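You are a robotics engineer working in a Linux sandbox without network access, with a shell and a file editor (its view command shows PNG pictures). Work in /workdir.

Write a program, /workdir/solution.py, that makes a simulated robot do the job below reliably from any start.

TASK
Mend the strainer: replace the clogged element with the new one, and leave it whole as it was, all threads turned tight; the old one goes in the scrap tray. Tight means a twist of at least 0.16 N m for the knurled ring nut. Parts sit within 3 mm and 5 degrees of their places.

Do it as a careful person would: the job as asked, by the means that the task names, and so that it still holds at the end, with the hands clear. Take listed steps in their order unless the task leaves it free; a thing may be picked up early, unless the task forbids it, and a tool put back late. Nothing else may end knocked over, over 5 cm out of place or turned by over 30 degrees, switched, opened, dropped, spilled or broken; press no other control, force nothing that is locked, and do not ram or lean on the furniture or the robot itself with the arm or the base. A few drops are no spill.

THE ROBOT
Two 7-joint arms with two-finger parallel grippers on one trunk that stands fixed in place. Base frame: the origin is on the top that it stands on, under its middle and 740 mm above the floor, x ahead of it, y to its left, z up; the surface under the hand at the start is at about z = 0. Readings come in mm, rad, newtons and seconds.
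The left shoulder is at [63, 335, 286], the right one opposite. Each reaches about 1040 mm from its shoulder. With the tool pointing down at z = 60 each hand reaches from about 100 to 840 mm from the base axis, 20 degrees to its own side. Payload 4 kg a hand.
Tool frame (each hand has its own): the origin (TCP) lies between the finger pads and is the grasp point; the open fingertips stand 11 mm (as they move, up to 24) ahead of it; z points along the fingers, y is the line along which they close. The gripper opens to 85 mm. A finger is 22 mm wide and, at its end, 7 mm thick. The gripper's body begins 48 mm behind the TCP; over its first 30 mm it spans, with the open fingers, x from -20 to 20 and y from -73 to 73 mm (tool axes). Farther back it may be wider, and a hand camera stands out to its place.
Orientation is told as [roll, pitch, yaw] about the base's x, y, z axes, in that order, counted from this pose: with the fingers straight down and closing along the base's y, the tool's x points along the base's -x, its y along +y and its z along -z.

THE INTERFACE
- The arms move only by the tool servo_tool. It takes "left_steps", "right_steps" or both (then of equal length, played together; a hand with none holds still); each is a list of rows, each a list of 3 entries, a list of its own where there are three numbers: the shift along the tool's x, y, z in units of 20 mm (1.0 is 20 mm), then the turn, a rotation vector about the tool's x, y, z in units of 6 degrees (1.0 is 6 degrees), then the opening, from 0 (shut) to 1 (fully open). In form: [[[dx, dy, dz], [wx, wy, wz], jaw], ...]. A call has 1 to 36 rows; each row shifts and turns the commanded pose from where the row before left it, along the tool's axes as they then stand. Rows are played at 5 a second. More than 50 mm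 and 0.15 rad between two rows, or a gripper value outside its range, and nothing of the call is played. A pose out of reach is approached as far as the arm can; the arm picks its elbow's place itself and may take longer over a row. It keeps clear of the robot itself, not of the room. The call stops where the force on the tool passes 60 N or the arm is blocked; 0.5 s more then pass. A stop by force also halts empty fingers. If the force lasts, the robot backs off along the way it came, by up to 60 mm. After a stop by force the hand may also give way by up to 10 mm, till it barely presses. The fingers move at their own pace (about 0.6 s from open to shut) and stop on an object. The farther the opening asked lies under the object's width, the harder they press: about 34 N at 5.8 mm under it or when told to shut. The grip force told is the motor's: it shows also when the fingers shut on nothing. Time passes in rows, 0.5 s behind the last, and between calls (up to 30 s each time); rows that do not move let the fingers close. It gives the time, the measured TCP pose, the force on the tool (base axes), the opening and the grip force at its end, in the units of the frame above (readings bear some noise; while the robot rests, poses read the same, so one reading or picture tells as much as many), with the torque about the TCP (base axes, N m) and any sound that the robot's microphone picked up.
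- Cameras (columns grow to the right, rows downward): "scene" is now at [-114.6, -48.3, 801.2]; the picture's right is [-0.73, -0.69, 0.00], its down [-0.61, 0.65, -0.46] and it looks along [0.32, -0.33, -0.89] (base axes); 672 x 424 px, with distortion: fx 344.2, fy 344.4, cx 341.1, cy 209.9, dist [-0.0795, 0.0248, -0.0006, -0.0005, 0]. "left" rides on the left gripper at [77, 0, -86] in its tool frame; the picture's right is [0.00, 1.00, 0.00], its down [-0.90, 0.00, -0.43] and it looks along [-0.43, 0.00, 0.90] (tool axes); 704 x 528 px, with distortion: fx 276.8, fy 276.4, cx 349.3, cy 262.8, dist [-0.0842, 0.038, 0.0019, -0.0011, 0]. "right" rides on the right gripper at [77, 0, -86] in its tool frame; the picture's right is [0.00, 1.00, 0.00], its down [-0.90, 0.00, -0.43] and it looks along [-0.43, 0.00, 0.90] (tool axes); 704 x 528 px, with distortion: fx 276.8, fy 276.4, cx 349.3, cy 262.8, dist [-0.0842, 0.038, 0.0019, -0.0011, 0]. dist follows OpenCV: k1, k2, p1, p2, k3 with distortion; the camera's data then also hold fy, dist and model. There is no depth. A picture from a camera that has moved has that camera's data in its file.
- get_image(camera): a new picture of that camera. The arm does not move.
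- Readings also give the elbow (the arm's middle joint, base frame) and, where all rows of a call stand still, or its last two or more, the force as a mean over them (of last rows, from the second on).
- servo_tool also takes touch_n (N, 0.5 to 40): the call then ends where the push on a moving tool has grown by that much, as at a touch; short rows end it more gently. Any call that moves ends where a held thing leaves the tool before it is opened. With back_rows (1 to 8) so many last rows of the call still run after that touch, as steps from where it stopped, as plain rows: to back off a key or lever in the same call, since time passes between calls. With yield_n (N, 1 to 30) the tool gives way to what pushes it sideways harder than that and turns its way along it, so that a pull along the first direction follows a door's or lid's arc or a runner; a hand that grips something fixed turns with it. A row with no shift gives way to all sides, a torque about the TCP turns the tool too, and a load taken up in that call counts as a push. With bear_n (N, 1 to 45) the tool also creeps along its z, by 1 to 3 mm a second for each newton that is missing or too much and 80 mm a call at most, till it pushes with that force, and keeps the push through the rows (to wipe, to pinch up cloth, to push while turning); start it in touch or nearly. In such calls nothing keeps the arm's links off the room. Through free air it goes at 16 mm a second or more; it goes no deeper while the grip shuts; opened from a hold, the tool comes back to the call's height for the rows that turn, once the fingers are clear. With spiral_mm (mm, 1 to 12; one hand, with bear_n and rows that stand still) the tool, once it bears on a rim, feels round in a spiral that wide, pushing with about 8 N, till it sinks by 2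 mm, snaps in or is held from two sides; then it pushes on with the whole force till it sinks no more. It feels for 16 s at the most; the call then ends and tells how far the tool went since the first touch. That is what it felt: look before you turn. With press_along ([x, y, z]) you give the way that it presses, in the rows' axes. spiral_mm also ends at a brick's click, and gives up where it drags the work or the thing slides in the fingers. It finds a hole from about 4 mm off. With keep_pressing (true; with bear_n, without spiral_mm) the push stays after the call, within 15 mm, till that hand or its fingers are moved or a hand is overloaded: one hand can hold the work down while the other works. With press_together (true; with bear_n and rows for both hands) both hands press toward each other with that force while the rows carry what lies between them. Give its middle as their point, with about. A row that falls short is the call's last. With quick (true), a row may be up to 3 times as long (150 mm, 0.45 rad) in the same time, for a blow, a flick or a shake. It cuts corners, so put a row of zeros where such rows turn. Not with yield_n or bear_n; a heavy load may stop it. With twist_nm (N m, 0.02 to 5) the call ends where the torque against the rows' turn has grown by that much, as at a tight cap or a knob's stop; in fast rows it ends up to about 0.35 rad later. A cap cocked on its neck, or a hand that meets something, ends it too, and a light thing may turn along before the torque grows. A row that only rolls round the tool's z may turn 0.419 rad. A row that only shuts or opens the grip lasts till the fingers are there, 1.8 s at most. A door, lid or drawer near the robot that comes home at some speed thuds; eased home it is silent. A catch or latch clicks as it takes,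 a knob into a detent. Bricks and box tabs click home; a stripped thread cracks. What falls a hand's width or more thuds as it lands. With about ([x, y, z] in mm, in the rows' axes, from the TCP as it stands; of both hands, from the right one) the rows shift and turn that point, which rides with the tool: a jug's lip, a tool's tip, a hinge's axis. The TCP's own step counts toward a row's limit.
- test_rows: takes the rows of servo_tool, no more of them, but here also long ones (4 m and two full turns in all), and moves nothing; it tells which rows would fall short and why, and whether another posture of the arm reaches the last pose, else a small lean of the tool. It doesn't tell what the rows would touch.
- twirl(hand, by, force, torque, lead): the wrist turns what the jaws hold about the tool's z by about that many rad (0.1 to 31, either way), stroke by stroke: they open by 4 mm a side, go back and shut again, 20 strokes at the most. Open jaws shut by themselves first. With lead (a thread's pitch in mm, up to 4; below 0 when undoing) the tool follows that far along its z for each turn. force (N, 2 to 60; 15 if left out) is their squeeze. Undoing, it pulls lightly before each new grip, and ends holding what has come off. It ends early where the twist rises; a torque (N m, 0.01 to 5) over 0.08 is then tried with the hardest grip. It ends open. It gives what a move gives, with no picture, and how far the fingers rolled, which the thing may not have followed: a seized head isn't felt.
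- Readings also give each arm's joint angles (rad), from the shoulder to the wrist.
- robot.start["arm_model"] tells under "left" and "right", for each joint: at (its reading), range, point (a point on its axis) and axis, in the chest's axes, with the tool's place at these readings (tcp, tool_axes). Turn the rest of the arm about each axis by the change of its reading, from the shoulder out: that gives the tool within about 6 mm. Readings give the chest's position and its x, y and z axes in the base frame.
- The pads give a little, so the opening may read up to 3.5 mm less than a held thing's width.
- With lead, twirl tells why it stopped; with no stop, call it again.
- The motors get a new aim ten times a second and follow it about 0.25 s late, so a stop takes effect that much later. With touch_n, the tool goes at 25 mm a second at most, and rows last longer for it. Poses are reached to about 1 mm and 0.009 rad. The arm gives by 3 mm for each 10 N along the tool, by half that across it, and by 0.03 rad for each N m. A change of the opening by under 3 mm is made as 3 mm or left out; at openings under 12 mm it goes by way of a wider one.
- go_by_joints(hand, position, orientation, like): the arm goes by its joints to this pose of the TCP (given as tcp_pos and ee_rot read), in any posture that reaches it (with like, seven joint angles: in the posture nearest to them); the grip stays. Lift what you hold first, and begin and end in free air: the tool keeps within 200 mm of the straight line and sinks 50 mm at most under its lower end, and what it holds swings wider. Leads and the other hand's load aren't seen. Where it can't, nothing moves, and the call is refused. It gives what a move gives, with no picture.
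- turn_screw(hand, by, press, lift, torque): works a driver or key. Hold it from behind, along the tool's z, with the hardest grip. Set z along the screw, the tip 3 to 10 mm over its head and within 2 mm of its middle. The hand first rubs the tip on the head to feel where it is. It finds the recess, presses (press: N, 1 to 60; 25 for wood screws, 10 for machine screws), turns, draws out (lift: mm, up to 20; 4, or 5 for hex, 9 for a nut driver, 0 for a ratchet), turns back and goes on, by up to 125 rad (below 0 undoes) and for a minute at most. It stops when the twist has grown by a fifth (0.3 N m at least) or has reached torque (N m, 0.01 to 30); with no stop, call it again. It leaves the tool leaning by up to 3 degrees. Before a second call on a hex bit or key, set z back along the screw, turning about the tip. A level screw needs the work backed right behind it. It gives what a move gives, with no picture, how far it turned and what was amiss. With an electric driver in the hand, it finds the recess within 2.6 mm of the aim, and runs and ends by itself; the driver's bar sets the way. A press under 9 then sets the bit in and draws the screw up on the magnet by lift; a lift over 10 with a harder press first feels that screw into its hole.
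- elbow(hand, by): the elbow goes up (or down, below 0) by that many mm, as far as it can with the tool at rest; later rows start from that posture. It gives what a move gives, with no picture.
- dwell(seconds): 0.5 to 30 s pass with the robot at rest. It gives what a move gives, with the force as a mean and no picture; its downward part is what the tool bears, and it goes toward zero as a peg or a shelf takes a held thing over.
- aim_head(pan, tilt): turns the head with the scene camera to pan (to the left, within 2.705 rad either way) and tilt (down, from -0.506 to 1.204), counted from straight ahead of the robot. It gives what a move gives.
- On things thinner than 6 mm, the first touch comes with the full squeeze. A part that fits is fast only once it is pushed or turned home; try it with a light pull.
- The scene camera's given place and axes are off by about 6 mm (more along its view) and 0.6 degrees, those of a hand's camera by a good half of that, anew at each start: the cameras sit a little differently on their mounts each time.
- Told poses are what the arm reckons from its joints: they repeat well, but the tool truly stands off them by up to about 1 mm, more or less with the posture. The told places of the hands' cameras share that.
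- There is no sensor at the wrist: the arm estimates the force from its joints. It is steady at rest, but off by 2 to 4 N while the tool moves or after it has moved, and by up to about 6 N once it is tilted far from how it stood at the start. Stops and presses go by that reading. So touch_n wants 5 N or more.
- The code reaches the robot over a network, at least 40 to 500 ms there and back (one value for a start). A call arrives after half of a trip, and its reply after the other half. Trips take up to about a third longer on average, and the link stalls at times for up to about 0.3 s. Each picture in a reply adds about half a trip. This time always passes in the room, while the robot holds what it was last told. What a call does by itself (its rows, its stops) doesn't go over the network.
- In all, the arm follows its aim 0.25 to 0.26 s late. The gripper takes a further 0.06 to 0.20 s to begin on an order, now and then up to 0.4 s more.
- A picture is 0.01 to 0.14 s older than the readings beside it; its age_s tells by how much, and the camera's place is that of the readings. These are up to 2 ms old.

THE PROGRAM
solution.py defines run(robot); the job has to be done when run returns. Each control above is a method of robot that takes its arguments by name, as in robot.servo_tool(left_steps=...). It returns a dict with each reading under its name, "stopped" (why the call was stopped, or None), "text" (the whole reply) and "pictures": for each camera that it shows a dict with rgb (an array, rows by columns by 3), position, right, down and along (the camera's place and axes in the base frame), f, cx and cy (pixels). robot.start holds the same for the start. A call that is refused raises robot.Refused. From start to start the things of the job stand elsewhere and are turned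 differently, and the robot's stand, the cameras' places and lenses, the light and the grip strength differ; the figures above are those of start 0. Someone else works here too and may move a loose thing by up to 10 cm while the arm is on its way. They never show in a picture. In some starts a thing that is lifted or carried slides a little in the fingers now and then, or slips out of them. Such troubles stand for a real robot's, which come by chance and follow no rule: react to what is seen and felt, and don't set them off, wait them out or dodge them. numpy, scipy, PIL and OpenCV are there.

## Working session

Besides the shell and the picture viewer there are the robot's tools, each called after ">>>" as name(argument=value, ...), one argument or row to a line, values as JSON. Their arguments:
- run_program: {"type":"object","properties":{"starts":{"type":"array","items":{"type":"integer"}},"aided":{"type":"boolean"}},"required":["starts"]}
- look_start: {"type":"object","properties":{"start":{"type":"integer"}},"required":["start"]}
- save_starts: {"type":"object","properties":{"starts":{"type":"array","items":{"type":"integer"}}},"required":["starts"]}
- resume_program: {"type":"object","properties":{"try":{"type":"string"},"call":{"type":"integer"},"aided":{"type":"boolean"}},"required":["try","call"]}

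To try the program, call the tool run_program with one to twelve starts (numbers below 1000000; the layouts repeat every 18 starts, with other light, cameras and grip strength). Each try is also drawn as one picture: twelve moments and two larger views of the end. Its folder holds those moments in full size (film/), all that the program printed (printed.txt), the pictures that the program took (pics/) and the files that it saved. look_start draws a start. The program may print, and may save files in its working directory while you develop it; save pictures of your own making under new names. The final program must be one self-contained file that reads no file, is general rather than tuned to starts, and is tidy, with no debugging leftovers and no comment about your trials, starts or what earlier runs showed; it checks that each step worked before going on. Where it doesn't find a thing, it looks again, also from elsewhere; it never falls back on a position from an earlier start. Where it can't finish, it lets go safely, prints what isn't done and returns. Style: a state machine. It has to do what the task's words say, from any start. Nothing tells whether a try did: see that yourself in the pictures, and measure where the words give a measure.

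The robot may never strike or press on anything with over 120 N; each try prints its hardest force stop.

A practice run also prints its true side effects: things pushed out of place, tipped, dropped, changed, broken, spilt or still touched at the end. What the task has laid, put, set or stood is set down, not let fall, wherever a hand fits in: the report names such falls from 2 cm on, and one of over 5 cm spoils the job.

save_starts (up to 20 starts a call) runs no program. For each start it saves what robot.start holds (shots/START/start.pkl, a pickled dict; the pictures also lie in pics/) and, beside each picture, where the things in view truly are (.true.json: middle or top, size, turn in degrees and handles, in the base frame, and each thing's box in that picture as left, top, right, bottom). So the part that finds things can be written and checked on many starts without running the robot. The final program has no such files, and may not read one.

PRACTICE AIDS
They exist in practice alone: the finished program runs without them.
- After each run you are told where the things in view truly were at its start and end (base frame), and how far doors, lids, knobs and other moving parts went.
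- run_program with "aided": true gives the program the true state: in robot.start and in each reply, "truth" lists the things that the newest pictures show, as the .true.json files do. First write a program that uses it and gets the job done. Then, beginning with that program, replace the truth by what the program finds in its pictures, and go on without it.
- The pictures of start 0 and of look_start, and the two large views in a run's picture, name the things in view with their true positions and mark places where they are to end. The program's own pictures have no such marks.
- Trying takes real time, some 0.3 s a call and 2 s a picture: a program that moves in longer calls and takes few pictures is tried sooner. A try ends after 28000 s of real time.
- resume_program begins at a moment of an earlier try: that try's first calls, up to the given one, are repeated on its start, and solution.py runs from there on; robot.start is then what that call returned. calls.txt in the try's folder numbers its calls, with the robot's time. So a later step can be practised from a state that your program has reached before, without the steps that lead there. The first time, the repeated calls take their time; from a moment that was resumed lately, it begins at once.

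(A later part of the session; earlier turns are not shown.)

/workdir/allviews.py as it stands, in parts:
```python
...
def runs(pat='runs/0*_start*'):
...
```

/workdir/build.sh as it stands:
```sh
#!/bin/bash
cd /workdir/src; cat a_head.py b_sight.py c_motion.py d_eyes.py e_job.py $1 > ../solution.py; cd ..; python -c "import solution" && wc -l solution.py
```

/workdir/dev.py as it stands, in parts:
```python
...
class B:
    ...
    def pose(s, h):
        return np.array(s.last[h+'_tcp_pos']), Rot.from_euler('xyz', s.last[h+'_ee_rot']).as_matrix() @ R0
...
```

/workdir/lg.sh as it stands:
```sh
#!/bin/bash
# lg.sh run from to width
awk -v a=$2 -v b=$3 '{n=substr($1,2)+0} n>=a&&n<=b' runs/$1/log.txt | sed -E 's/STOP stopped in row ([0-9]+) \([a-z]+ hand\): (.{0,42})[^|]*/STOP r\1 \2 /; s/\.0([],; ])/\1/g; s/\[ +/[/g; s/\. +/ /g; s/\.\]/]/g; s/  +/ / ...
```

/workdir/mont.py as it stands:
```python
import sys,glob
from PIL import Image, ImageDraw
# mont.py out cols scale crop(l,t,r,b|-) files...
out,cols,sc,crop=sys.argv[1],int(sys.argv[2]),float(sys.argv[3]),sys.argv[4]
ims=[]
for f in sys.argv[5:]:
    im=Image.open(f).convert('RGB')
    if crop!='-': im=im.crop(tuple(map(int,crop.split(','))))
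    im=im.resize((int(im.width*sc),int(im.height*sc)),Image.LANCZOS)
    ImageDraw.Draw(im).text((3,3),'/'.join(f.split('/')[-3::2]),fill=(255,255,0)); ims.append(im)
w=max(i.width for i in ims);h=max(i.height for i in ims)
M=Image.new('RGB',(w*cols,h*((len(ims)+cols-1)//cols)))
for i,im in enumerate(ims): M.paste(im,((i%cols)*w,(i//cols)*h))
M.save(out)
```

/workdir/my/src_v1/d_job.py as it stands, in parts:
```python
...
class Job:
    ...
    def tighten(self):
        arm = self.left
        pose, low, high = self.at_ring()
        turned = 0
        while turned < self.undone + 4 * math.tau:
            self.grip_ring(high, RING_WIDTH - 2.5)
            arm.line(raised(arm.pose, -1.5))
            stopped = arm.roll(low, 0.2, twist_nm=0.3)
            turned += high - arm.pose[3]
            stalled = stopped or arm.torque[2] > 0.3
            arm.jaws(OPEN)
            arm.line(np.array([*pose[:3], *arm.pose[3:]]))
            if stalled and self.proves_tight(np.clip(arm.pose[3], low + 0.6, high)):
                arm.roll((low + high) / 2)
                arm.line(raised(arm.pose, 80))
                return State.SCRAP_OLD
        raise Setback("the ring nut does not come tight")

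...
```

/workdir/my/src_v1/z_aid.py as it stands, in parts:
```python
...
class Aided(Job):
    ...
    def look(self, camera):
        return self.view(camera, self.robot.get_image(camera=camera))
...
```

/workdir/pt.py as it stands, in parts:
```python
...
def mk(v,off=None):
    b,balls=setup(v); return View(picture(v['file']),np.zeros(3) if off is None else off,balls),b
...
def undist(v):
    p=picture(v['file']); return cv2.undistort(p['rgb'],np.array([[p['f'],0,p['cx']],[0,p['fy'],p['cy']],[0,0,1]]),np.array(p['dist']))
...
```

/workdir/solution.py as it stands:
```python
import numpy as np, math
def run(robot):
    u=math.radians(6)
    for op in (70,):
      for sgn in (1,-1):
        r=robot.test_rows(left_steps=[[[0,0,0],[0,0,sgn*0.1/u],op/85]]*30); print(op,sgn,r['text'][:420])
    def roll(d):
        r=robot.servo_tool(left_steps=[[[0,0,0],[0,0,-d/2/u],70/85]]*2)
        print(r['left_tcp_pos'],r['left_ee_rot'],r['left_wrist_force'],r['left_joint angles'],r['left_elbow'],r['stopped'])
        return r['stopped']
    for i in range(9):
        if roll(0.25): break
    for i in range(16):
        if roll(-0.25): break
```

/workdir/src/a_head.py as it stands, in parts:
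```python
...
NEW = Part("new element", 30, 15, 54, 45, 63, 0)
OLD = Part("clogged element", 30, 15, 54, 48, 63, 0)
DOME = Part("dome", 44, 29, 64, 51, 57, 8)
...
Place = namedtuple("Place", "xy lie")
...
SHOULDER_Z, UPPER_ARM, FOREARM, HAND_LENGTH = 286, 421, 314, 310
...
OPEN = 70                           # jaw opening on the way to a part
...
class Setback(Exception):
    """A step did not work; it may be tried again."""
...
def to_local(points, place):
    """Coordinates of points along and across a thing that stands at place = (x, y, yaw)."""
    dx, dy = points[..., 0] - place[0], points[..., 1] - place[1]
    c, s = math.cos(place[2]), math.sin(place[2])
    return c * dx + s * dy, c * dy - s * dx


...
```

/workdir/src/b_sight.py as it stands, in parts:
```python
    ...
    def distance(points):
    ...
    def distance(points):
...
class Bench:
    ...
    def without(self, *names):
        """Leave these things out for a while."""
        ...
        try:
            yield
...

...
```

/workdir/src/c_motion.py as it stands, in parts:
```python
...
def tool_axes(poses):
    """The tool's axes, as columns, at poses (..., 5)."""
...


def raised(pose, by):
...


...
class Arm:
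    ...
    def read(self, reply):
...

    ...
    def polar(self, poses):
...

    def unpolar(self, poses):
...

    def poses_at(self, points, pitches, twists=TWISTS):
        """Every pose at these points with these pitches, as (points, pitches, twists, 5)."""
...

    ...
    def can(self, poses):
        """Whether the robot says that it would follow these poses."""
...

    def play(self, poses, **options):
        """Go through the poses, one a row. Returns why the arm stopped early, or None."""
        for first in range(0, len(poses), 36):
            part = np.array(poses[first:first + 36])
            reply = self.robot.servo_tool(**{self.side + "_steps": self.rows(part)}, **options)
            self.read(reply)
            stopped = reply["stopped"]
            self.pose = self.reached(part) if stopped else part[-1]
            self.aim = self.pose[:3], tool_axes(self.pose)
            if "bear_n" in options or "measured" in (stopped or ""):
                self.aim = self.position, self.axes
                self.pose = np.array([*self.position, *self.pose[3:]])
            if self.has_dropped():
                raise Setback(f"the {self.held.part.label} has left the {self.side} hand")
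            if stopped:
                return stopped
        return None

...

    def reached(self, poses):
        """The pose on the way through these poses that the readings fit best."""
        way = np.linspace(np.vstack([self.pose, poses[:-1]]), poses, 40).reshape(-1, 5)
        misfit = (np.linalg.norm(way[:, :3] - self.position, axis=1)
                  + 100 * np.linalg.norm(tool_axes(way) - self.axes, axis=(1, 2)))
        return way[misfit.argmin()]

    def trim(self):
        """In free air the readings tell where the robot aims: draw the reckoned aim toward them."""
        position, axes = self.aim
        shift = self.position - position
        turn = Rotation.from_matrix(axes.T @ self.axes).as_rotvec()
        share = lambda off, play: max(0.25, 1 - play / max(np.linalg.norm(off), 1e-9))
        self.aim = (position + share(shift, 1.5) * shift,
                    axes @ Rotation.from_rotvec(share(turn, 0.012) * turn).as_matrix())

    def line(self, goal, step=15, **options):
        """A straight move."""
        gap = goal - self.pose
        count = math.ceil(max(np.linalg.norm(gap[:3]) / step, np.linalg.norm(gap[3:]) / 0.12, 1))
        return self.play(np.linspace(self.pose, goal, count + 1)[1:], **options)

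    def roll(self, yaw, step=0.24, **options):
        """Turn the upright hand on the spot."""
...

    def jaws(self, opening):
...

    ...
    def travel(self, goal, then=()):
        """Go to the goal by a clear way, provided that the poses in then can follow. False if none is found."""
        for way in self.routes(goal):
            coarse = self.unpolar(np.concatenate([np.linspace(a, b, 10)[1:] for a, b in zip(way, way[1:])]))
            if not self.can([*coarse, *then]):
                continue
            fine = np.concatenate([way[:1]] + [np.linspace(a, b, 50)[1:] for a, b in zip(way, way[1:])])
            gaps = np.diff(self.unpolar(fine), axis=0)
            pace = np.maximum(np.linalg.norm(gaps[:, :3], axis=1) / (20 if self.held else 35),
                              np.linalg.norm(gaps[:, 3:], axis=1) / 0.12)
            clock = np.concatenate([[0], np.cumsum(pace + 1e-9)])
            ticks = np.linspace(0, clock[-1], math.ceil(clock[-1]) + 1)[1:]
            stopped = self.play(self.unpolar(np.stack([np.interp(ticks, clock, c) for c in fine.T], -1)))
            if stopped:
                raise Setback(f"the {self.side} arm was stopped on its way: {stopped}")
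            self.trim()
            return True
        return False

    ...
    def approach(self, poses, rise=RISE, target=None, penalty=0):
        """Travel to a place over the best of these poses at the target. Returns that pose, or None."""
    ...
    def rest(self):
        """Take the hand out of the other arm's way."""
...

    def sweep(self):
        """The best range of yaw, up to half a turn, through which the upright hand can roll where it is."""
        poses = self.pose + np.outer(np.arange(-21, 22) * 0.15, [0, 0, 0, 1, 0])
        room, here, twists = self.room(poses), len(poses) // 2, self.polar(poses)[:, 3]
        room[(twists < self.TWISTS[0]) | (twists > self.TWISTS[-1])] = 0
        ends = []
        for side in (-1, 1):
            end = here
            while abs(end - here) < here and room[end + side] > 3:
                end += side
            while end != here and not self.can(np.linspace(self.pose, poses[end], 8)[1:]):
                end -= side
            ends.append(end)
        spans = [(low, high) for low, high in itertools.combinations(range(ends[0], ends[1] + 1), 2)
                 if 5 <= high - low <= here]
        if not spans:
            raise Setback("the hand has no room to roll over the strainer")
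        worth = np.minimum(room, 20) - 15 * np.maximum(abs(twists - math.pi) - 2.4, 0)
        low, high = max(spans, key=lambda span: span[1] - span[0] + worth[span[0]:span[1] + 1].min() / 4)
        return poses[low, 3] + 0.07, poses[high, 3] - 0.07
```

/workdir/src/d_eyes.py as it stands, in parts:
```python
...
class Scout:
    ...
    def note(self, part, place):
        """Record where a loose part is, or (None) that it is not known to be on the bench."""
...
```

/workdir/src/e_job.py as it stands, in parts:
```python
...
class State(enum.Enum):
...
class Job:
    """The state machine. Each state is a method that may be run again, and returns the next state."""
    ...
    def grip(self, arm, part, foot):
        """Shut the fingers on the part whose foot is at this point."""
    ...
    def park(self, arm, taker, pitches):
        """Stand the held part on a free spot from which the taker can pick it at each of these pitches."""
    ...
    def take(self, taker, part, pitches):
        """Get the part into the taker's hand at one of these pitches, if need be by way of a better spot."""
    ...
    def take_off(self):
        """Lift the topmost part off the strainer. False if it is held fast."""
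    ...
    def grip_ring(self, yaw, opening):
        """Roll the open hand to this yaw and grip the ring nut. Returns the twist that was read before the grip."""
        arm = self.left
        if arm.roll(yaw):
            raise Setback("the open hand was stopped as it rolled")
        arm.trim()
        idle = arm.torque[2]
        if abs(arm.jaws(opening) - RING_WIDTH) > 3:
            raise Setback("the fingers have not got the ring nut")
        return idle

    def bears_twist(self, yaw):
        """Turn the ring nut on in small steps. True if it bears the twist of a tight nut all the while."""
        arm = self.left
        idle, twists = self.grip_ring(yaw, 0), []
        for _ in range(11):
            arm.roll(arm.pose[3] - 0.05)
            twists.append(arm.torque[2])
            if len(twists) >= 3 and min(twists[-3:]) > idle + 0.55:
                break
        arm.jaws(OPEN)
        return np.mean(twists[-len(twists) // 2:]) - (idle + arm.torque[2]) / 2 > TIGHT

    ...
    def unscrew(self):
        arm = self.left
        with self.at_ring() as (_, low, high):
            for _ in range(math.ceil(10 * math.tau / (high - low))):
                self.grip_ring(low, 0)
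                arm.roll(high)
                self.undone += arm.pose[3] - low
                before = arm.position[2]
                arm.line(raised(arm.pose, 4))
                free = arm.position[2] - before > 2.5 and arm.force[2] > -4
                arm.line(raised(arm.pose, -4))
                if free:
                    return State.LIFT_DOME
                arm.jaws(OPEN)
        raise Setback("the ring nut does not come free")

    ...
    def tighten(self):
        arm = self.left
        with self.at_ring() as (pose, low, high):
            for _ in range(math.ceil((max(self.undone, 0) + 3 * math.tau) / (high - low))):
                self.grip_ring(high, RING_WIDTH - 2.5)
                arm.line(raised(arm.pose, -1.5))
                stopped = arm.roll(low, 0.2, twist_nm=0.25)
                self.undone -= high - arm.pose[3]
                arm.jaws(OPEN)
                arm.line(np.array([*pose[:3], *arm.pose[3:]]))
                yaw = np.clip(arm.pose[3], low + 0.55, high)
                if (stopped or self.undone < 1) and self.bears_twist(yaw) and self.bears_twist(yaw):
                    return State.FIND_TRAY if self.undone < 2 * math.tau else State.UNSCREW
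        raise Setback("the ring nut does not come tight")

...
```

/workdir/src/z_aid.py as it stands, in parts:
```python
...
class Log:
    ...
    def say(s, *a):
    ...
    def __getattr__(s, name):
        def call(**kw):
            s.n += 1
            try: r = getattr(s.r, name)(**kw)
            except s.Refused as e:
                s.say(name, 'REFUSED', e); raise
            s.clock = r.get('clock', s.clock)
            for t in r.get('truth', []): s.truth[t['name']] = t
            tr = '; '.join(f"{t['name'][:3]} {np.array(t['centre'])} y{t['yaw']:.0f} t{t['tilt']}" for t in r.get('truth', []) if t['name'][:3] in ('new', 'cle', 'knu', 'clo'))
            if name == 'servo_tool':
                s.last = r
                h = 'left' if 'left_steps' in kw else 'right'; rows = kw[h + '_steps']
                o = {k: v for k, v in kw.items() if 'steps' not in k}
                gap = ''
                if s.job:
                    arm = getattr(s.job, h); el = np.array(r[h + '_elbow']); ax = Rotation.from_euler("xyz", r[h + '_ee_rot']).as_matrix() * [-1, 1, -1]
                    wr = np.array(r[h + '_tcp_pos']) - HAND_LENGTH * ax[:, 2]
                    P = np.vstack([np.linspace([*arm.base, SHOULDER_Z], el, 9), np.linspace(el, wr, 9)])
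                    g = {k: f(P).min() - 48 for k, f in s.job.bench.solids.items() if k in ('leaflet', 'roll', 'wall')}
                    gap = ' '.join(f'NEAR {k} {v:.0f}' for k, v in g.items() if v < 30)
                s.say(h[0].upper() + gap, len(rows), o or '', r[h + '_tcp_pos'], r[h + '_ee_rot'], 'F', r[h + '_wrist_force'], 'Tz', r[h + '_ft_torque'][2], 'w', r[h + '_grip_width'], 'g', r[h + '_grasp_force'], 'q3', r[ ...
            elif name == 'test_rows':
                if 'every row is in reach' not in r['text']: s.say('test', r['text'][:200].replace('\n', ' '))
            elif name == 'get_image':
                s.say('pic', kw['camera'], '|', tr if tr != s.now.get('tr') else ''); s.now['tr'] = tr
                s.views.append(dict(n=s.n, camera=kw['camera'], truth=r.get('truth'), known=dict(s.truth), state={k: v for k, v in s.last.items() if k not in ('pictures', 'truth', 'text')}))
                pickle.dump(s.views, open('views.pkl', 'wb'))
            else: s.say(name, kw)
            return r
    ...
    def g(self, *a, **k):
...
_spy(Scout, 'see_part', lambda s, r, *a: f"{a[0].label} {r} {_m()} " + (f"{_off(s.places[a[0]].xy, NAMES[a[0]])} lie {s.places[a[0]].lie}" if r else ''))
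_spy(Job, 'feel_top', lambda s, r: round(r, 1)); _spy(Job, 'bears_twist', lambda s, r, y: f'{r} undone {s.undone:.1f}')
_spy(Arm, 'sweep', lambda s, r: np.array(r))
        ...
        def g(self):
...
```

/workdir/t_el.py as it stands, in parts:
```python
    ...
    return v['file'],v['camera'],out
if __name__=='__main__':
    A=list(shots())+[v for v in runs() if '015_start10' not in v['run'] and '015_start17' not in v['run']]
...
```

```bash
cd /workdir && cat > ed.py <<'E'
def sub(p,a,b):
    s=open(p).read(); assert s.count(a)>=1,(p,a); open(p,'w').write(s.replace(a,b))
def cut(p,a,b,new):
    s=open(p).read(); i=s.index(a); j=s.index(b,i) if b else len(s); open(p,'w').write(s[:i]+new+s[j:])
A,B,C,D,J,Z='src/a_head.py','src/b_sight.py','src/c_motion.py','src/d_eyes.py','src/e_job.py','src/z_aid.py'
E
python - <<'E'
from ed import *
cut(C,'    def sweep(self):',None,'''    def sweep(self):
        """The best range of yaw, up to half a turn, through which the upright hand can roll where it is.

        Past the wrist's own range the elbow has to swing out, which only a narrow range is worth.
        """
        poses = self.pose + np.outer(np.arange(-31, 32) * 0.1, [0, 0, 0, 1, 0])
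        room, here = self.room(poses), len(poses) // 2
        excess = np.maximum(abs(self.polar(poses)[:, 3] - math.pi) - np.ptp(self.TWISTS) / 2, 0)
        ends = []
        for side in (-1, 1):
            end = here
            while abs(end - here) < here and room[end + side] > 2 and excess[end + side] < 0.5:
                end += side
            while end != here and not self.can(np.linspace(self.pose, poses[end], 8)[1:]):
                end -= side
            ends.append(end)
        spans = [slice(low, high + 1) for low, high in itertools.combinations(range(ends[0], ends[1] + 1), 2)
                 if 5 <= high - low <= here]
        if not spans:
            raise Setback("the hand has no room to roll over the strainer")
        yaws = poses[max(spans, key=lambda span: 4 * math.log(np.ptp(poses[span, 3])) - 3 * excess[span].max()
                         + min(*room[span], 20) / 20), 3]
        return yaws[0] + 0.03, yaws[-1] - 0.03


''')
sub(J,'''    def bears_twist(self, yaw):
        """Turn the ring nut on in small steps. True if it bears the twist of a tight nut all the while."""
        arm = self.left
        idle, twists = self.grip_ring(yaw, 0), []
        for _ in range(11):
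            arm.roll(arm.pose[3] - 0.05)
''','''    def bears_twist(self, low, high):
        """Turn the ring nut on in small steps. True if it bears the twist of a tight nut all the while."""
        arm = self.left
        start = min(max(arm.pose[3], low + 0.55), high)
        idle, twists = self.grip_ring(start, 0), []
        for yaw in np.linspace(start, max(start - 0.55, low), 12)[1:]:
            arm.roll(yaw)
''')
sub(J,'''                yaw = np.clip(arm.pose[3], low + 0.55, high)
                if (stopped or self.undone < 1) and self.bears_twist(yaw) and self.bears_twist(yaw):
''','''                if (stopped or self.undone < 1) and self.bears_twist(low, high) and self.bears_twist(low, high):
''')
sub(J,'twist_nm=0.25','twist_nm=0.3')
sub(Z,"lambda s, r, y: f'{r} undone","lambda s, r, *y: f'{r} undone")
E
./build.sh z_aid.py
```

```text
1335 solution.py
```

>>> run_program(
  starts=[17,35],
  aided=true,
)

```text
start 17: the program ran to its end; ended at 844 s after 550 calls; force stops 0; side effects: none; picture: runs/022_start17/film.png
truly, at the start (base frame, mm): clear strainer dome middle [62.0, -221.0, 89.0], turned -45.0 degrees; knurled ring nut middle [62.0, -221.0, 57.0], turned -45.0 degrees; clogged element middle [62.0, -221.0, 90.0], turned -45.0 degrees; scrap top [628.0, -405.0, 4.0], turned 37.0 degrees; shop paper roll middle [402.0, -617.0, 115.0], turned 49.0 degrees; strainer leaflet middle [354.0, -245.0, 133.0], turned -37.0 degrees; scrap tray middle [628.0, -405.0, 15.0], turned 37.0 degrees
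truly, at the end (base frame, mm): clear strainer dome middle [62.0, -221.0, 89.0], turned -45.0 degrees; knurled ring nut middle [62.0, -221.0, 60.0], turned 140.0 degrees; clogged element middle [-98.0, -141.0, 27.0], turned -77.0 degrees; strainer leaflet middle [354.0, -245.0, 133.0], turned -37.0 degrees
Setback while trying to tighten the ring nut: row 1 steps farther than a row can; nothing moved.
Setback while trying to tighten the ring nut: row 1 steps farther than a row can; nothing moved.
Setback while trying to tighten the ring nut: row 1 steps farther than a row can; nothing moved.
Setback while trying to tighten the ring nut: row 1 steps farther than a row can; nothing moved.
Setback while trying to tighten the ring nut: row 1 steps farther than a row can; nothing moved.
Setback while trying to tighten the ring nut: row 1 steps farther than a row can; nothing moved.
Setback while trying to tighten the ring nut: row 1 steps farther than a row can; nothing moved.
Not done: tighten the ring nut; find the scrap tray; put the clogged element in the scrap tray.

start 35: the program ran to its end; ended at 1033 s after 671 calls; force stops 0; side effects: none; picture: runs/022_start35/film.png
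truly, at the start (base frame, mm): clear strainer dome middle [62.0, -221.0, 89.0], turned -45.0 degrees; knurled ring nut middle [62.0, -221.0, 57.0], turned -45.0 degrees; clogged element middle [62.0, -221.0, 90.0], turned -45.0 degrees; scrap top [628.0, -405.0, 4.0], turned 37.0 degrees; shop paper roll middle [402.0, -617.0, 115.0], turned 49.0 degrees; strainer leaflet middle [354.0, -245.0, 133.0], turned -37.0 degrees; scrap tray middle [628.0, -405.0, 15.0], turned 37.0 degrees
truly, at the end (base frame, mm): new element middle [62.0, -221.0, 90.0], turned -174.0 degrees; clear strainer dome middle [62.0, -221.0, 89.0], turned -45.0 degrees; knurled ring nut middle [62.0, -221.0, 57.0], turned 1.0 degrees; clogged element middle [628.0, -401.0, 31.0], turned 177.0 degrees
The strainer is mended, and the clogged element is in the scrap tray.
```

```bash
cd /workdir; n=$(grep -m1 REFUSED runs/022_start17/log.txt | sed -E 's/#([0-9]+).*/\1/'); ./lg.sh 022_start17 $((n-14)) $((n+3)) 250 | grep -v -e '-----' | cut -c1-250; grep -E "sweep|=====" runs/022_start17/log.txt runs/022_start35/log.txt | cut -d: -f2 | tr '\n' ' ' | cut -c1-1500
```

```text
#516 [814] L 6 [60.1, -220.4, 78.6] [0.003, -0.002, -1.383] F [-1.1, 0.9, -0.2] Tz 0.02 w 70.3 g 0.1 q3 0.52 | 
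#517 [815] L 1 [61.8, -220.5, 79.1] [0.004, -0.002, -1.38] F [2.1, 1.5, -0.6] Tz 0.01 w 57.8 g 19.4 q3 0.52 | 
#518 [816] L 1 [61.8, -220.5, 79.1] [0.004, -0.002, -1.38] F [1.9, 2.7, 2.8] Tz 0.02 w 57.8 g 19.2 q3 0.52 | 
#519 [818] L 7 {'twist_nm': 0.3} [61.8, -220.5, 78.8] [0.002, -0.002, -2.421] F [3.1, 3, 1.7] Tz 0.1 w 57.8 g 18.8 q3 0.251 | new [62 -220 90] y164 t0; cle [62 -221 89] y-45 t0; knu [62 -221 60] y-160 t0; clo [-98 -141 27] y-77 t0
#520 [819] L 1 [61.7, -220.4, 78.7] [0.002, -0.001, -2.422] F [0.3, 1.5, -1.9] Tz -0.02 w 70.3 g 0.1 q3 0.251 | 
#521 [820] L 1 [60.2, -220.6, 78.6] [0.002, -0.001, -2.422] F [0.5, 1.2, -2] Tz 0.1 w 70.3 g 0.1 q3 0.251 | 
#522 [824] L 6 [60.5, -220.6, 78.7] [-0.005, 0, -1.382] F [-0.3, 1, 0.3] Tz 0.07 w 70.3 g 0.1 q3 0.396 | 
#523 [826] L 1 [61.7, -220.8, 78.6] [-0.004, 0, -1.381] F [1.3, 1, 0.4] Tz 0.13 w 57.8 g 19.5 q3 0.394 | 
#524 [826] L 1 [61.7, -220.8, 78.6] [-0.004, 0, -1.387] F [1.6, 2.4, 3.6] Tz 0.08 w 57.8 g 19.4 q3 0.424 | 
#525 [828] L 7 {'twist_nm': 0.3} [61.6, -220.8, 78.4] [-0.001, 0.005, -2.422] F [2.6, 2.1, 2.2] Tz 0.05 w 57.8 g 19.3 q3 0.164 | new [62 -220 90] y164 t0; cle [62 -221 89] y-45 t0; knu [62 -221 60] y140 t0; clo [-98 -141 27] y-77 t0
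#526 [830] L 1 [60.3, -220.9, 77.2] [-0.001, 0.002, -2.428] F [0.7, 0.4, 0.7] Tz 0.06 w 70.3 g 0.1 q3 0.161 | 
#527 [831] L 1 [60.3, -220.7, 78.4] [-0.001, 0, -2.428] F [0.1, 0.4, 0.5] Tz 0.16 w 70.3 g 0 q3 0.161 | 
#528 [832] L 6 [60.5, -220.4, 78.3] [0, 0, -1.89] F [0.8, 1.2, 0.9] Tz -0.01 w 70.3 g 0.1 q3 0.302 | 
#529 [833] L 1 [61.6, -220.6, 78.6] [0.001, -0.002, -1.89] F [2.3, -0.8, 0.9] Tz 0.08 w 57.8 g 19.7 q3 0.304 | 
#530 [833] servo_tool REFUSED row 1 steps farther than a row can; nothing moved
#531 [835] L 1 [61.1, -220.6, 78.7] [0.001, -0.002, -1.89] F [1.2, 1, 0.4] Tz -0.09 w 70 g 0.1 q3 0.304 | 
#532 [835] servo_tool REFUSED row 1 steps farther than a row can; nothing moved
#532 [835] !!!!! Refused('row 1 steps farther than a row can; nothing moved')
#533 [836] L 1 [61.2, -220.5, 78.3] [0.001, -0.002, -1.89] F [1.2, 0.9, 0.3] Tz -0.08 w 70 g 0.1 q3 0.304 | 
#0 [0] ===== SURVEY #14 [38] ===== LOCATE #27 [62] ===== UNSCREW #34 [76] SEE sweep [3.8 4.8] #264 [418] ===== LIFT_DOME #279 [445] ===== PULL_OLD #294 [471] ===== FIT_NEW #344 [569] ===== FIT_DOME #370 [610] ===== TIGHTEN #377 [617] SEE sweep [3.8 4.9] #0 [0] ===== SURVEY #16 [36] ===== LOCATE #30 [65] ===== UNSCREW #41 [84] SEE sweep [3.8 4.9] #265 [399] ===== LIFT_DOME #280 [427] ===== PULL_OLD #295 [454] ===== FIT_NEW #348 [553] ===== FIT_DOME #374 [592] ===== TIGHTEN #381 [598] SEE sweep [3.8 4.9] #610 [910] ===== FIND_TRAY #622 [927] ===== SCRAP_OLD #669 [1027] ===== CLEAR 
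```

```bash
cd /workdir && python - <<'E'
from ed import *
sub(C,'''            stopped = reply["stopped"]
            self.pose = self.reached(part) if stopped else part[-1]
            self.aim = self.pose[:3], tool_axes(self.pose)
            if "bear_n" in options or "measured" in (stopped or ""):
''','''            fell_short = not reply["stopped"] and "bear_n" not in options and self.misfit(part[-1]) > 15
            stopped = "it fell short" if fell_short else reply["stopped"]
            self.pose = self.reached(part) if stopped else part[-1]
            self.aim = self.pose[:3], tool_axes(self.pose)
            if fell_short or "bear_n" in options or "measured" in (stopped or ""):
''')
cut(C,'    def reached(self, poses):','    def trim(self):','''    def misfit(self, poses):
        """How far the readings are from each of these poses."""
        return (np.linalg.norm(poses[..., :3] - self.position, axis=-1)
                + 100 * np.linalg.norm(tool_axes(poses) - self.axes, axis=(-2, -1)))

    def reached(self, poses):
        """The pose on the way through these poses that the readings fit best."""
        way = np.linspace(np.vstack([self.pose, poses[:-1]]), poses, 40).reshape(-1, 5)
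        return way[self.misfit(way).argmin()]

''')
sub(J,'''        """Roll the open hand to this yaw and grip the ring nut. Returns the twist that was read before the grip."""
        arm = self.left
        if arm.roll(yaw):
            raise Setback("the open hand was stopped as it rolled")
''','''        """Roll the open hand toward this yaw and grip the ring nut. Returns the twist read before the grip."""
        arm = self.left
        arm.roll(yaw)
''')
sub(J,'''        start = min(max(arm.pose[3], low + 0.55), high)
        idle, twists = self.grip_ring(start, 0), []
        for yaw in np.linspace(start, max(start - 0.55, low), 12)[1:]:
''','''        idle, twists = self.grip_ring(min(max(arm.pose[3], low + 0.55), high), 0), []
        for yaw in np.linspace(arm.pose[3], max(arm.pose[3] - 0.55, low), 12)[1:]:
''')
sub(J,'''                self.grip_ring(low, 0)
                arm.roll(high)
                self.undone += arm.pose[3] - low
''','''                self.grip_ring(low, 0)
                self.turn_ring(high)
''')
sub(J,'''                stopped = arm.roll(low, 0.2, twist_nm=0.3)
                self.undone -= high - arm.pose[3]
''','''                stopped = self.turn_ring(low, step=0.2, twist_nm=0.3)
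''')
sub(J,'''    def bears_twist(''','''    def turn_ring(self, yaw, **options):
        """Roll the gripping hand to this yaw, and keep count. Returns why it stopped early, or None."""
        start = self.left.pose[3]
        stopped = self.left.roll(yaw, **options)
        self.undone += self.left.pose[3] - start
        return stopped

    def bears_twist(''')
E
./build.sh z_aid.py; ./lg.sh 022_start17 527 528 400; grep -A3 -n "^52[78] " runs/022_start17/calls.txt | head -5
```

```text
1342 solution.py
#527 [831] L 1 [60.3, -220.7, 78.4] [-0.001, 0, -2.428] F [0.1, 0.4, 0.5] Tz 0.16 w 70.3 g 0 q3 0.161 | 
#528 [832] L 6 [60.5, -220.4, 78.3] [0, 0, -1.89] F [0.8, 1.2, 0.9] Tz -0.01 w 70.3 g 0.1 q3 0.302 | 
527:527 830.6 s servo_tool
528:528 832.2 s servo_tool
529-529 833.3 s servo_tool
530-530 834.6 s servo_tool
531-531 835.7 s servo_tool
```

```bash
cd /workdir && cat src/z_aid.py > src/z_lay.py && cat >> src/z_lay.py <<'E'

def tip(job, part, pitch):
    arm, scout = job.left, job.scout
    job.take(arm, part, [0])
    poses = arm.poses_at(np.array([[*arm.pose[:2], 58]]), [pitch])
    with job.bench.without():
        pose = arm.approach(poses, 30)
    if pose is None:
        LOG.say('SEE no tip pose'); job.park(arm, arm, [0]); return
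    arm.line(pose); arm.jaws(OPEN); LOG.dwell(seconds=2); arm.line(raised(pose, 100))
    scout.look('left')
    t = LOG.truth[{DOME: 'clear strainer dome'}.get(part, part.label)]; xy = np.array(t['centre'][:2]); LOG.say('SEE tipped', t)
    scout.note(part, Place(xy, 0.0))
    yaws = []
    for z in (110, 110, 200):
        poses = arm.poses_at([*xy, z], [0])
        novelty = np.min([abs(np.sin((poses[..., 3] - yaw) / 2)) for yaw in yaws], 0) if yaws else 0
        if arm.approach(poses, 10, penalty=-30 * novelty) is not None:
            yaws.append(arm.pose[3]); scout.look('left')
    arm.rest(); scout.look('scene'); scout.look('left')
def _pull(self):
    self.take_off(); self.park(self.left, self.left, [0, 0.9])
    for part in (OLD, NEW, DOME):
        try: tip(self, part, 0.9)
        except Setback as e: LOG.say('!!!!!', repr(e))
    return State.DONE
Job.pull_old = _pull
E
./build.sh z_lay.py
```

```text
1369 solution.py
```

>>> run_program(
  starts=[1,2,3,13],
  aided=true,
)

```text
start 1: the program ran to its end; ended at 297 s after 176 calls; force stops 0; side effects: fs element is still touched; picture: runs/023_start1/film.png
truly, at the start (base frame, mm): new element middle [205.0, -72.0, 27.0], turned -112.0 degrees; clear strainer dome middle [168.0, -185.0, 89.0], turned -45.0 degrees; knurled ring nut middle [168.0, -185.0, 57.0], turned -45.0 degrees; clogged element middle [168.0, -185.0, 90.0], turned -45.0 degrees; scrap top [839.0, -250.0, 4.0], turned 48.0 degrees; shop paper roll middle [508.0, -581.0, 115.0], turned 49.0 degrees; strainer leaflet middle [491.0, -143.0, 133.0], turned -50.0 degrees
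truly, at the end (base frame, mm): new element middle [189.0, -73.0, 75.0], turned 35.0 degrees; clear strainer dome middle [328.0, -265.0, 32.0], turned -33.0 degrees; knurled ring nut middle [328.0, -265.0, 8.0], turned 74.0 degrees; clogged element middle [8.0, -164.0, 15.0], turned -89.0 degrees; strainer leaflet middle [491.0, -143.0, 133.0], turned -50.0 degrees
The strainer is mended, and the clogged element is in the scrap tray.

start 2: the program ran to its end; ended at 458 s after 232 calls; force stops 0; side effects: none; picture: runs/023_start2/film.png
truly, at the start (base frame, mm): new element middle [235.0, -380.0, 27.0], turned 130.0 degrees; clear strainer dome middle [168.0, -185.0, 89.0], turned -45.0 degrees; knurled ring nut middle [168.0, -185.0, 57.0], turned -45.0 degrees; clogged element middle [168.0, -185.0, 90.0], turned -45.0 degrees; shop paper roll middle [508.0, -581.0, 115.0], turned 49.0 degrees; strainer leaflet middle [531.0, -111.0, 133.0], turned -40.0 degrees
truly, at the end (base frame, mm): new element middle [187.0, -25.0, 15.0], turned -174.0 degrees; clear strainer dome middle [329.0, -330.0, 32.0], turned 42.0 degrees; knurled ring nut middle [330.0, -330.0, 8.0], turned 139.0 degrees; clogged element middle [9.0, -165.0, 15.0], turned -90.0 degrees
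The strainer is mended, and the clogged element is in the scrap tray.

start 3: the program ran to its end; ended at 458 s after 220 calls; force stops 0; side effects: fs dome is still touched; picture: runs/023_start3/film.png
truly, at the start (base frame, mm): new element middle [323.0, -349.0, 27.0], turned -159.0 degrees; clear strainer dome middle [204.0, -221.0, 89.0], turned -45.0 degrees; knurled ring nut middle [204.0, -221.0, 57.0], turned -45.0 degrees; clogged element middle [204.0, -221.0, 90.0], turned -45.0 degrees; scrap top [869.0, -346.0, 4.0], turned 57.0 degrees; shop paper roll middle [543.0, -616.0, 115.0], turned 49.0 degrees; strainer leaflet middle [492.0, -201.0, 133.0], turned -25.0 degrees
truly, at the end (base frame, mm): new element middle [320.0, -318.0, 15.0], turned 63.0 degrees; clear strainer dome middle [165.0, -10.0, 70.0], turned -23.0 degrees; knurled ring nut middle [152.0, -11.0, 40.0], turned 92.0 degrees; clogged element middle [45.0, -179.0, 15.0], turned -86.0 degrees; strainer leaflet middle [492.0, -201.0, 133.0], turned -25.0 degrees
The strainer is mended, and the clogged element is in the scrap tray.

start 13: the program ran to its end; ended at 385 s after 218 calls; force stops 0; side effects: none; picture: runs/023_start13/film.png
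truly, at the start (base frame, mm): new element middle [272.0, -135.0, 27.0], turned -5.0 degrees; clear strainer dome middle [168.0, -185.0, 89.0], turned -45.0 degrees; knurled ring nut middle [168.0, -185.0, 57.0], turned -45.0 degrees; clogged element middle [168.0, -185.0, 90.0], turned -45.0 degrees; scrap top [817.0, -362.0, 4.0], turned 82.0 degrees; shop paper roll middle [508.0, -581.0, 115.0], turned 49.0 degrees; strainer leaflet middle [527.0, -113.0, 133.0], turned -60.0 degrees
truly, at the end (base frame, mm): new element middle [272.0, -133.0, 15.0], turned -155.0 degrees; clear strainer dome middle [199.0, -379.0, 32.0], turned -20.0 degrees; knurled ring nut middle [199.0, -380.0, 8.0], turned -106.0 degrees; clogged element middle [7.0, -165.0, 15.0], turned -89.0 degrees
The strainer is mended, and the clogged element is in the scrap tray.
```

```bash
cd /workdir && ./build.sh z_aid.py; grep -h -E "tipped|no tip|!!!!!" runs/023*/log.txt | cut -c1-170; cat > t_lyv.py <<'E'
from pt import *
S=[]
for v in runs('runs/023*'):
    for n in('new element','clogged element'):
        t=v['seen'].get(n)
        if t and t['tilt']>60 and t['centre'][2]<17:
            w,b=mk(v); q=(np.array(t['centre'])-w.position)@w.axes.T; uv=q[:2]/q[2]*w.focal+w.centre
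            S.append((v,n,t,uv,q[2]))
if __name__=='__main__':
    T=[]
    for v,n,t,uv,d in S:
        if d>330 and v['camera']!='scene': continue
        r=45*(277 if v['camera']!='scene' else 344)/d; im=undist(v)
        M=np.array([[r/75,0,uv[0]-r],[0,r/75,uv[1]-r]]); c=cv2.warpAffine(im,M,(150,150),flags=cv2.WARP_INVERSE_MAP|cv2.INTER_CUBIC)
        cv2.putText(c,f"{n[:3]} {d:.0f}",(2,12),0,0.45,(255,255,0)); T.append(c)
    print(len(S),len(T)); T=T[:40]
    while len(T)%8: T.append(T[0]*0)
    Image.fromarray(np.vstack([np.hstack(T[i:i+8]) for i in range(0,len(T),8)])).save('my/ly.png')
E
python t_lyv.py
```

```text
1342 solution.py
#150 [260] SEE tipped {'name': 'clogged element', 'centre': [8.0, -164.0, 15.0], 'size': [30.0, 30.0, 54.0], 'yaw': -89.0, 'tilt': 90, 'foot_top_z': [-2.0, 33.0]}
#174 [295] !!!!! Setback('the left arm was stopped on its way: stopped in row 32 (left hand): the arm was blocked (upper arm on something outside); the commanded pose is 
#176 [297] !!!!! Setback('the left arm was stopped on its way: stopped in row 2 (left hand): the arm was blocked (upper arm on something outside); the commanded pose is n
#156 [295] SEE tipped {'name': 'clogged element', 'centre': [7.0, -165.0, 15.0], 'size': [30.0, 30.0, 54.0], 'yaw': -89.0, 'tilt': 90, 'foot_top_z': [-2.0, 33.0]}
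#185 [338] SEE tipped {'name': 'new element', 'centre': [272.0, -133.0, 15.0], 'size': [30.0, 30.0, 54.0], 'yaw': -155.0, 'tilt': 90, 'foot_top_z': [-6.0, 36.0]}
#214 [379] SEE tipped {'name': 'clear strainer dome', 'centre': [199.0, -379.0, 32.0], 'size': [49.0, 49.0, 64.0], 'yaw': -20.0, 'tilt': 0, 'foot_top_z': [0.0, 64.0]}
#150 [308] SEE tipped {'name': 'clogged element', 'centre': [9.0, -165.0, 15.0], 'size': [30.0, 30.0, 54.0], 'yaw': -90.0, 'tilt': 90, 'foot_top_z': [-5.0, 35.0]}
#199 [406] SEE tipped {'name': 'new element', 'centre': [187.0, -25.0, 15.0], 'size': [30.0, 30.0, 54.0], 'yaw': -174.0, 'tilt': 90, 'foot_top_z': [-6.0, 36.0]}
#228 [452] SEE tipped {'name': 'clear strainer dome', 'centre': [329.0, -330.0, 32.0], 'size': [49.0, 49.0, 64.0], 'yaw': 42.0, 'tilt': 0, 'foot_top_z': [0.0, 64.0]}
#150 [318] SEE tipped {'name': 'clogged element', 'centre': [45.0, -179.0, 15.0], 'size': [30.0, 30.0, 54.0], 'yaw': -86.0, 'tilt': 90, 'foot_top_z': [-3.0, 33.0]}
#199 [422] SEE tipped {'name': 'new element', 'centre': [320.0, -318.0, 15.0], 'size': [30.0, 30.0, 54.0], 'yaw': 63.0, 'tilt': 90, 'foot_top_z': [-6.0, 36.0]}
#220 [458] !!!!! Setback('the left arm was stopped on its way: stopped in row 10 (left hand): the arm was blocked (upper arm on something outside); the commanded pose is 
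96 84
```

View /workdir/my/ly.png

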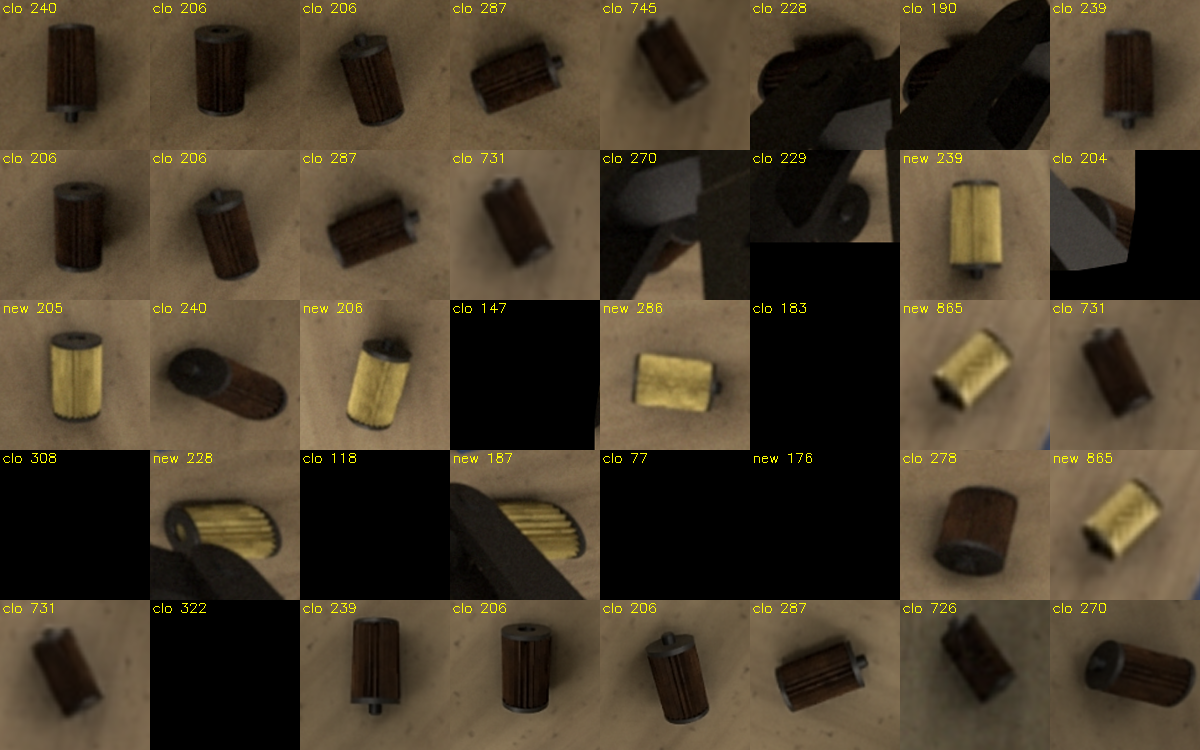

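```bash
cd /workdir && ./lg.sh 023_start1 168 176 230 | cut -d'|' -f1; ./lg.sh 023_start3 214 220 230 | cut -d'|' -f1; grep -h NEAR runs/02[23]*/log.txt | cut -c1-110 | head; python mont.py my/m.png 2 0.8 - runs/023_start1/film/$(ls runs/023_start1/film | tail -1) runs/023_start3/film/$(ls runs/023_start3/film | tail -1); ls runs/023_start1/film
```

```text
#168 [281] L 1 [206, -72.3, 89.4] [0.004, 0.001, -1.719] F [-1, 0, 0.3] Tz -0.1 w 70.6 g 0.1 q3 0.742 
#169 [283] L 9 {'touch_n': 12} [206.4, -71.3, 44.5] [0, -0.004, -1.717] F [-0.2, -1.3, 0.9] Tz -0.13 w 70.6 g 0 q3 0.66 
#170 [283] pic left 
#170 [283] SEE see_part new element True [0.94, 0.32] [206.1 -71.5] err [1.1 0.5] lie None
#171 [285] L 1 [206.6, -71.5, 44.9] [0, -0.005, -1.717] F [-0.2, -1.1, 1.1] Tz -0.1 w 29.6 g 29.8 q3 0.66 
#172 [287] L 6 [206.6, -71.7, 90.4] [0, -0.005, -1.719] F [0.6, 0.8, 1.4] Tz 0.01 w 29.6 g 30.3 q3 0.733 
#174 [295] LNEAR wall 15 36 [195.6, -66.9, 89.3] [-0.017, 0.539, 0.948] F [-0.6, 2.4, 0.9] Tz 0.02 w 29.6 g 29.8 q3 -1.075 STOP r32 the arm was blocked (upper arm on somethin 
#174 [295] !!!!! Setback('the left arm was stopped on its way: stopped in row 32 (left hand): the arm was blocked (upper arm on something outside); the commanded pose is now the measured one')
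#176 [297] LNEAR wall 15 13 [193.7, -67.7, 91.6] [-0.033, 0.537, 0.871] F [-1, 1.6, 2.1] Tz -0.06 w 29.6 g 29.7 q3 -1.082 STOP r2 the arm was blocked (upper arm on somethin 
#176 [297] !!!!! Setback('the left arm was stopped on its way: stopped in row 2 (left hand): the arm was blocked (upper arm on something outside); the commanded pose is now the measured one')
#176 [297] SEE memory MB 218
#214 [447] L 1 [202.9, -38.8, 95.6] [-0.004, 0, -0.234] F [0.9, -1, -1.6] Tz 0.22 w 70.4 g 0.1 q3 -1.175 
#215 [450] L 9 {'touch_n': 12} [203.4, -39.2, 50.9] [-0.003, 0, -0.232] F [1.2, -1.4, 0.5] Tz 0.45 w 70.4 g 0 q3 -1.079 
#216 [450] pic left 
#216 [450] SEE see_part dome True [0.9] [203.2 -39.3] err [-0.8 0.7] lie None
#217 [452] L 1 [203.2, -39.2, 50.6] [0.004, -0.002, -0.225] F [1.6, -1.2, -0.9] Tz 0.33 w 44 g 25.7 q3 -1.073 
#218 [454] L 6 [203.2, -38.9, 96.3] [0.004, -0.002, -0.225] F [1.1, -0.7, -2.6] Tz 0.18 w 44 g 25.6 q3 -1.161 
#220 [458] LNEAR wall -7 16 [172.9, -9.2, 87.2] [0.005, 0.44, 0.111] F [0.2, 0.2, -0.5] Tz 0.22 w 44 g 25.6 q3 -1.255 STOP r10 the arm was blocked (upper arm on somethin 
#220 [458] !!!!! Setback('the left arm was stopped on its way: stopped in row 10 (left hand): the arm was blocked (upper arm on something outside); the commanded pose is now the measured one')
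#220 [458] SEE memory MB 225
#174 [295] LNEAR wall 15 36  [195.6, -66.9, 89.3] [-0.017, 0.539, 0.948] F [-0.6, 2.4, 0.9] Tz 0.02 w 29.6 g 2
#176 [297] LNEAR wall 15 13  [193.7, -67.7, 91.6] [-0.033, 0.537, 0.871] F [-1.0, 1.6, 2.1] Tz -0.06 w 29.6 g 
#209 [372] LNEAR leaflet 25 8  [248.8, -344.0, 88.3] [0.0, 0.904, 0.637] F [0.1, -1.2, -0.7] Tz -0.24 w 44.0 g
#210 [374] LNEAR leaflet 16 2  [248.8, -344.3, 57.6] [-0.002, 0.902, 0.637] F [1.0, 0.7, -1.0] Tz -0.11 w 44.0
#211 [375] LNEAR leaflet 16 1  [248.8, -344.3, 57.4] [-0.002, 0.902, 0.637] F [1.1, 0.6, -0.5] Tz -0.13 w 70.7
#223 [444] LNEAR wall 21 13  [329.5, -264.6, 87.8] [-0.005, 0.901, 1.508] F [-0.5, 0.2, -0.3] Tz -0.08 w 43.5 
#224 [446] LNEAR wall 13 NEAR leaflet 12 2  [328.8, -264.8, 58.7] [-0.007, 0.902, 1.505] F [-0.1, -0.3, 0.2] T
#225 [447] LNEAR wall 14 NEAR leaflet 12 1  [328.6, -264.6, 58.4] [-0.007, 0.9, 1.504] F [-0.3, 0.0, 0.4] Tz 0
#145 [310] LNEAR leaflet 12 10  [41.8, -180.5, 88.6] [0.0, 0.899, 0.092] F [-0.2, -1.0, -0.4] Tz -0.08 w 30.1 
#146 [311] LNEAR leaflet -4 2  [41.0, -180.0, 57.4] [0.0, 0.899, 0.092] F [-0.5, 0.2, 0.2] Tz 0.0 w 30.1 g 25.
00_0s.png
01_12s.png
02_46s.png
03_65s.png
04_82s.png
05_98s.png
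06_122s.png
07_147s.png
08_179s.png
09_208s.png
10_263s.png
11_297s.png
```

```bash
cd /workdir && python - <<'E'
from ed import *
sub(C,'''            stopped = self.play(self.unpolar(np.stack([np.interp(ticks, clock, c) for c in fine.T], -1)))
            if stopped:
                raise Setback(f"the {self.side} arm was stopped on its way: {stopped}")
''','''            poses = self.unpolar(np.stack([np.interp(ticks, clock, c) for c in fine.T], -1))
            for leg in np.array_split(poses, len(poses) // 7 + 1):
                stopped = self.play(leg)
                if stopped:
                    raise Setback(f"the {self.side} arm was stopped on its way: {stopped}")
                self.mind_elbow()
''')
sub(C,'''    def line(self, goal''','''    def mind_elbow(self):
        """Raise the elbow if it has swung far out to a side, or toward something."""
        wrist = self.position - HAND_LENGTH * self.axes[:, 2]
        aside = abs(to_local(self.elbow, [*self.base, self.polar(np.array([*wrist, 0, 0]))[1]])[1])
        with self.bench.without("mast", "left column", "right column"):
            gap = self.bench.distance(np.linspace(self.elbow, wrist, 5)[:-1]).min()
        if aside > (150 if gap > 130 else 60):
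            self.read(self.robot.elbow(hand=self.side, by=200))

    def line(self, goal''')
sub(J,'''        arm.roll(yaw)
        arm.trim()
''','''        arm.roll(yaw)
        arm.mind_elbow()
        arm.trim()
''')
sub(Z,"for k, v in g.items() if v < 30)","for k, v in g.items() if v < 30) + f' as{to_local(el, [*arm.base, arm.polar(np.array([*wr, 0, 0]))[1]])[1]:.0f}'")
sub(Z,"            else: s.say(name, kw)","            elif name == 'elbow': h = kw['hand']; s.say('SEE elbow', h, s.last[h + '_elbow'], '->', r[h + '_elbow'], r[h + '_tcp_pos'], r[h + '_ee_rot'], r['stopped'])\n            else: s.say(name, kw)")
E
./build.sh z_aid.py
```

```text
1356 solution.py
```

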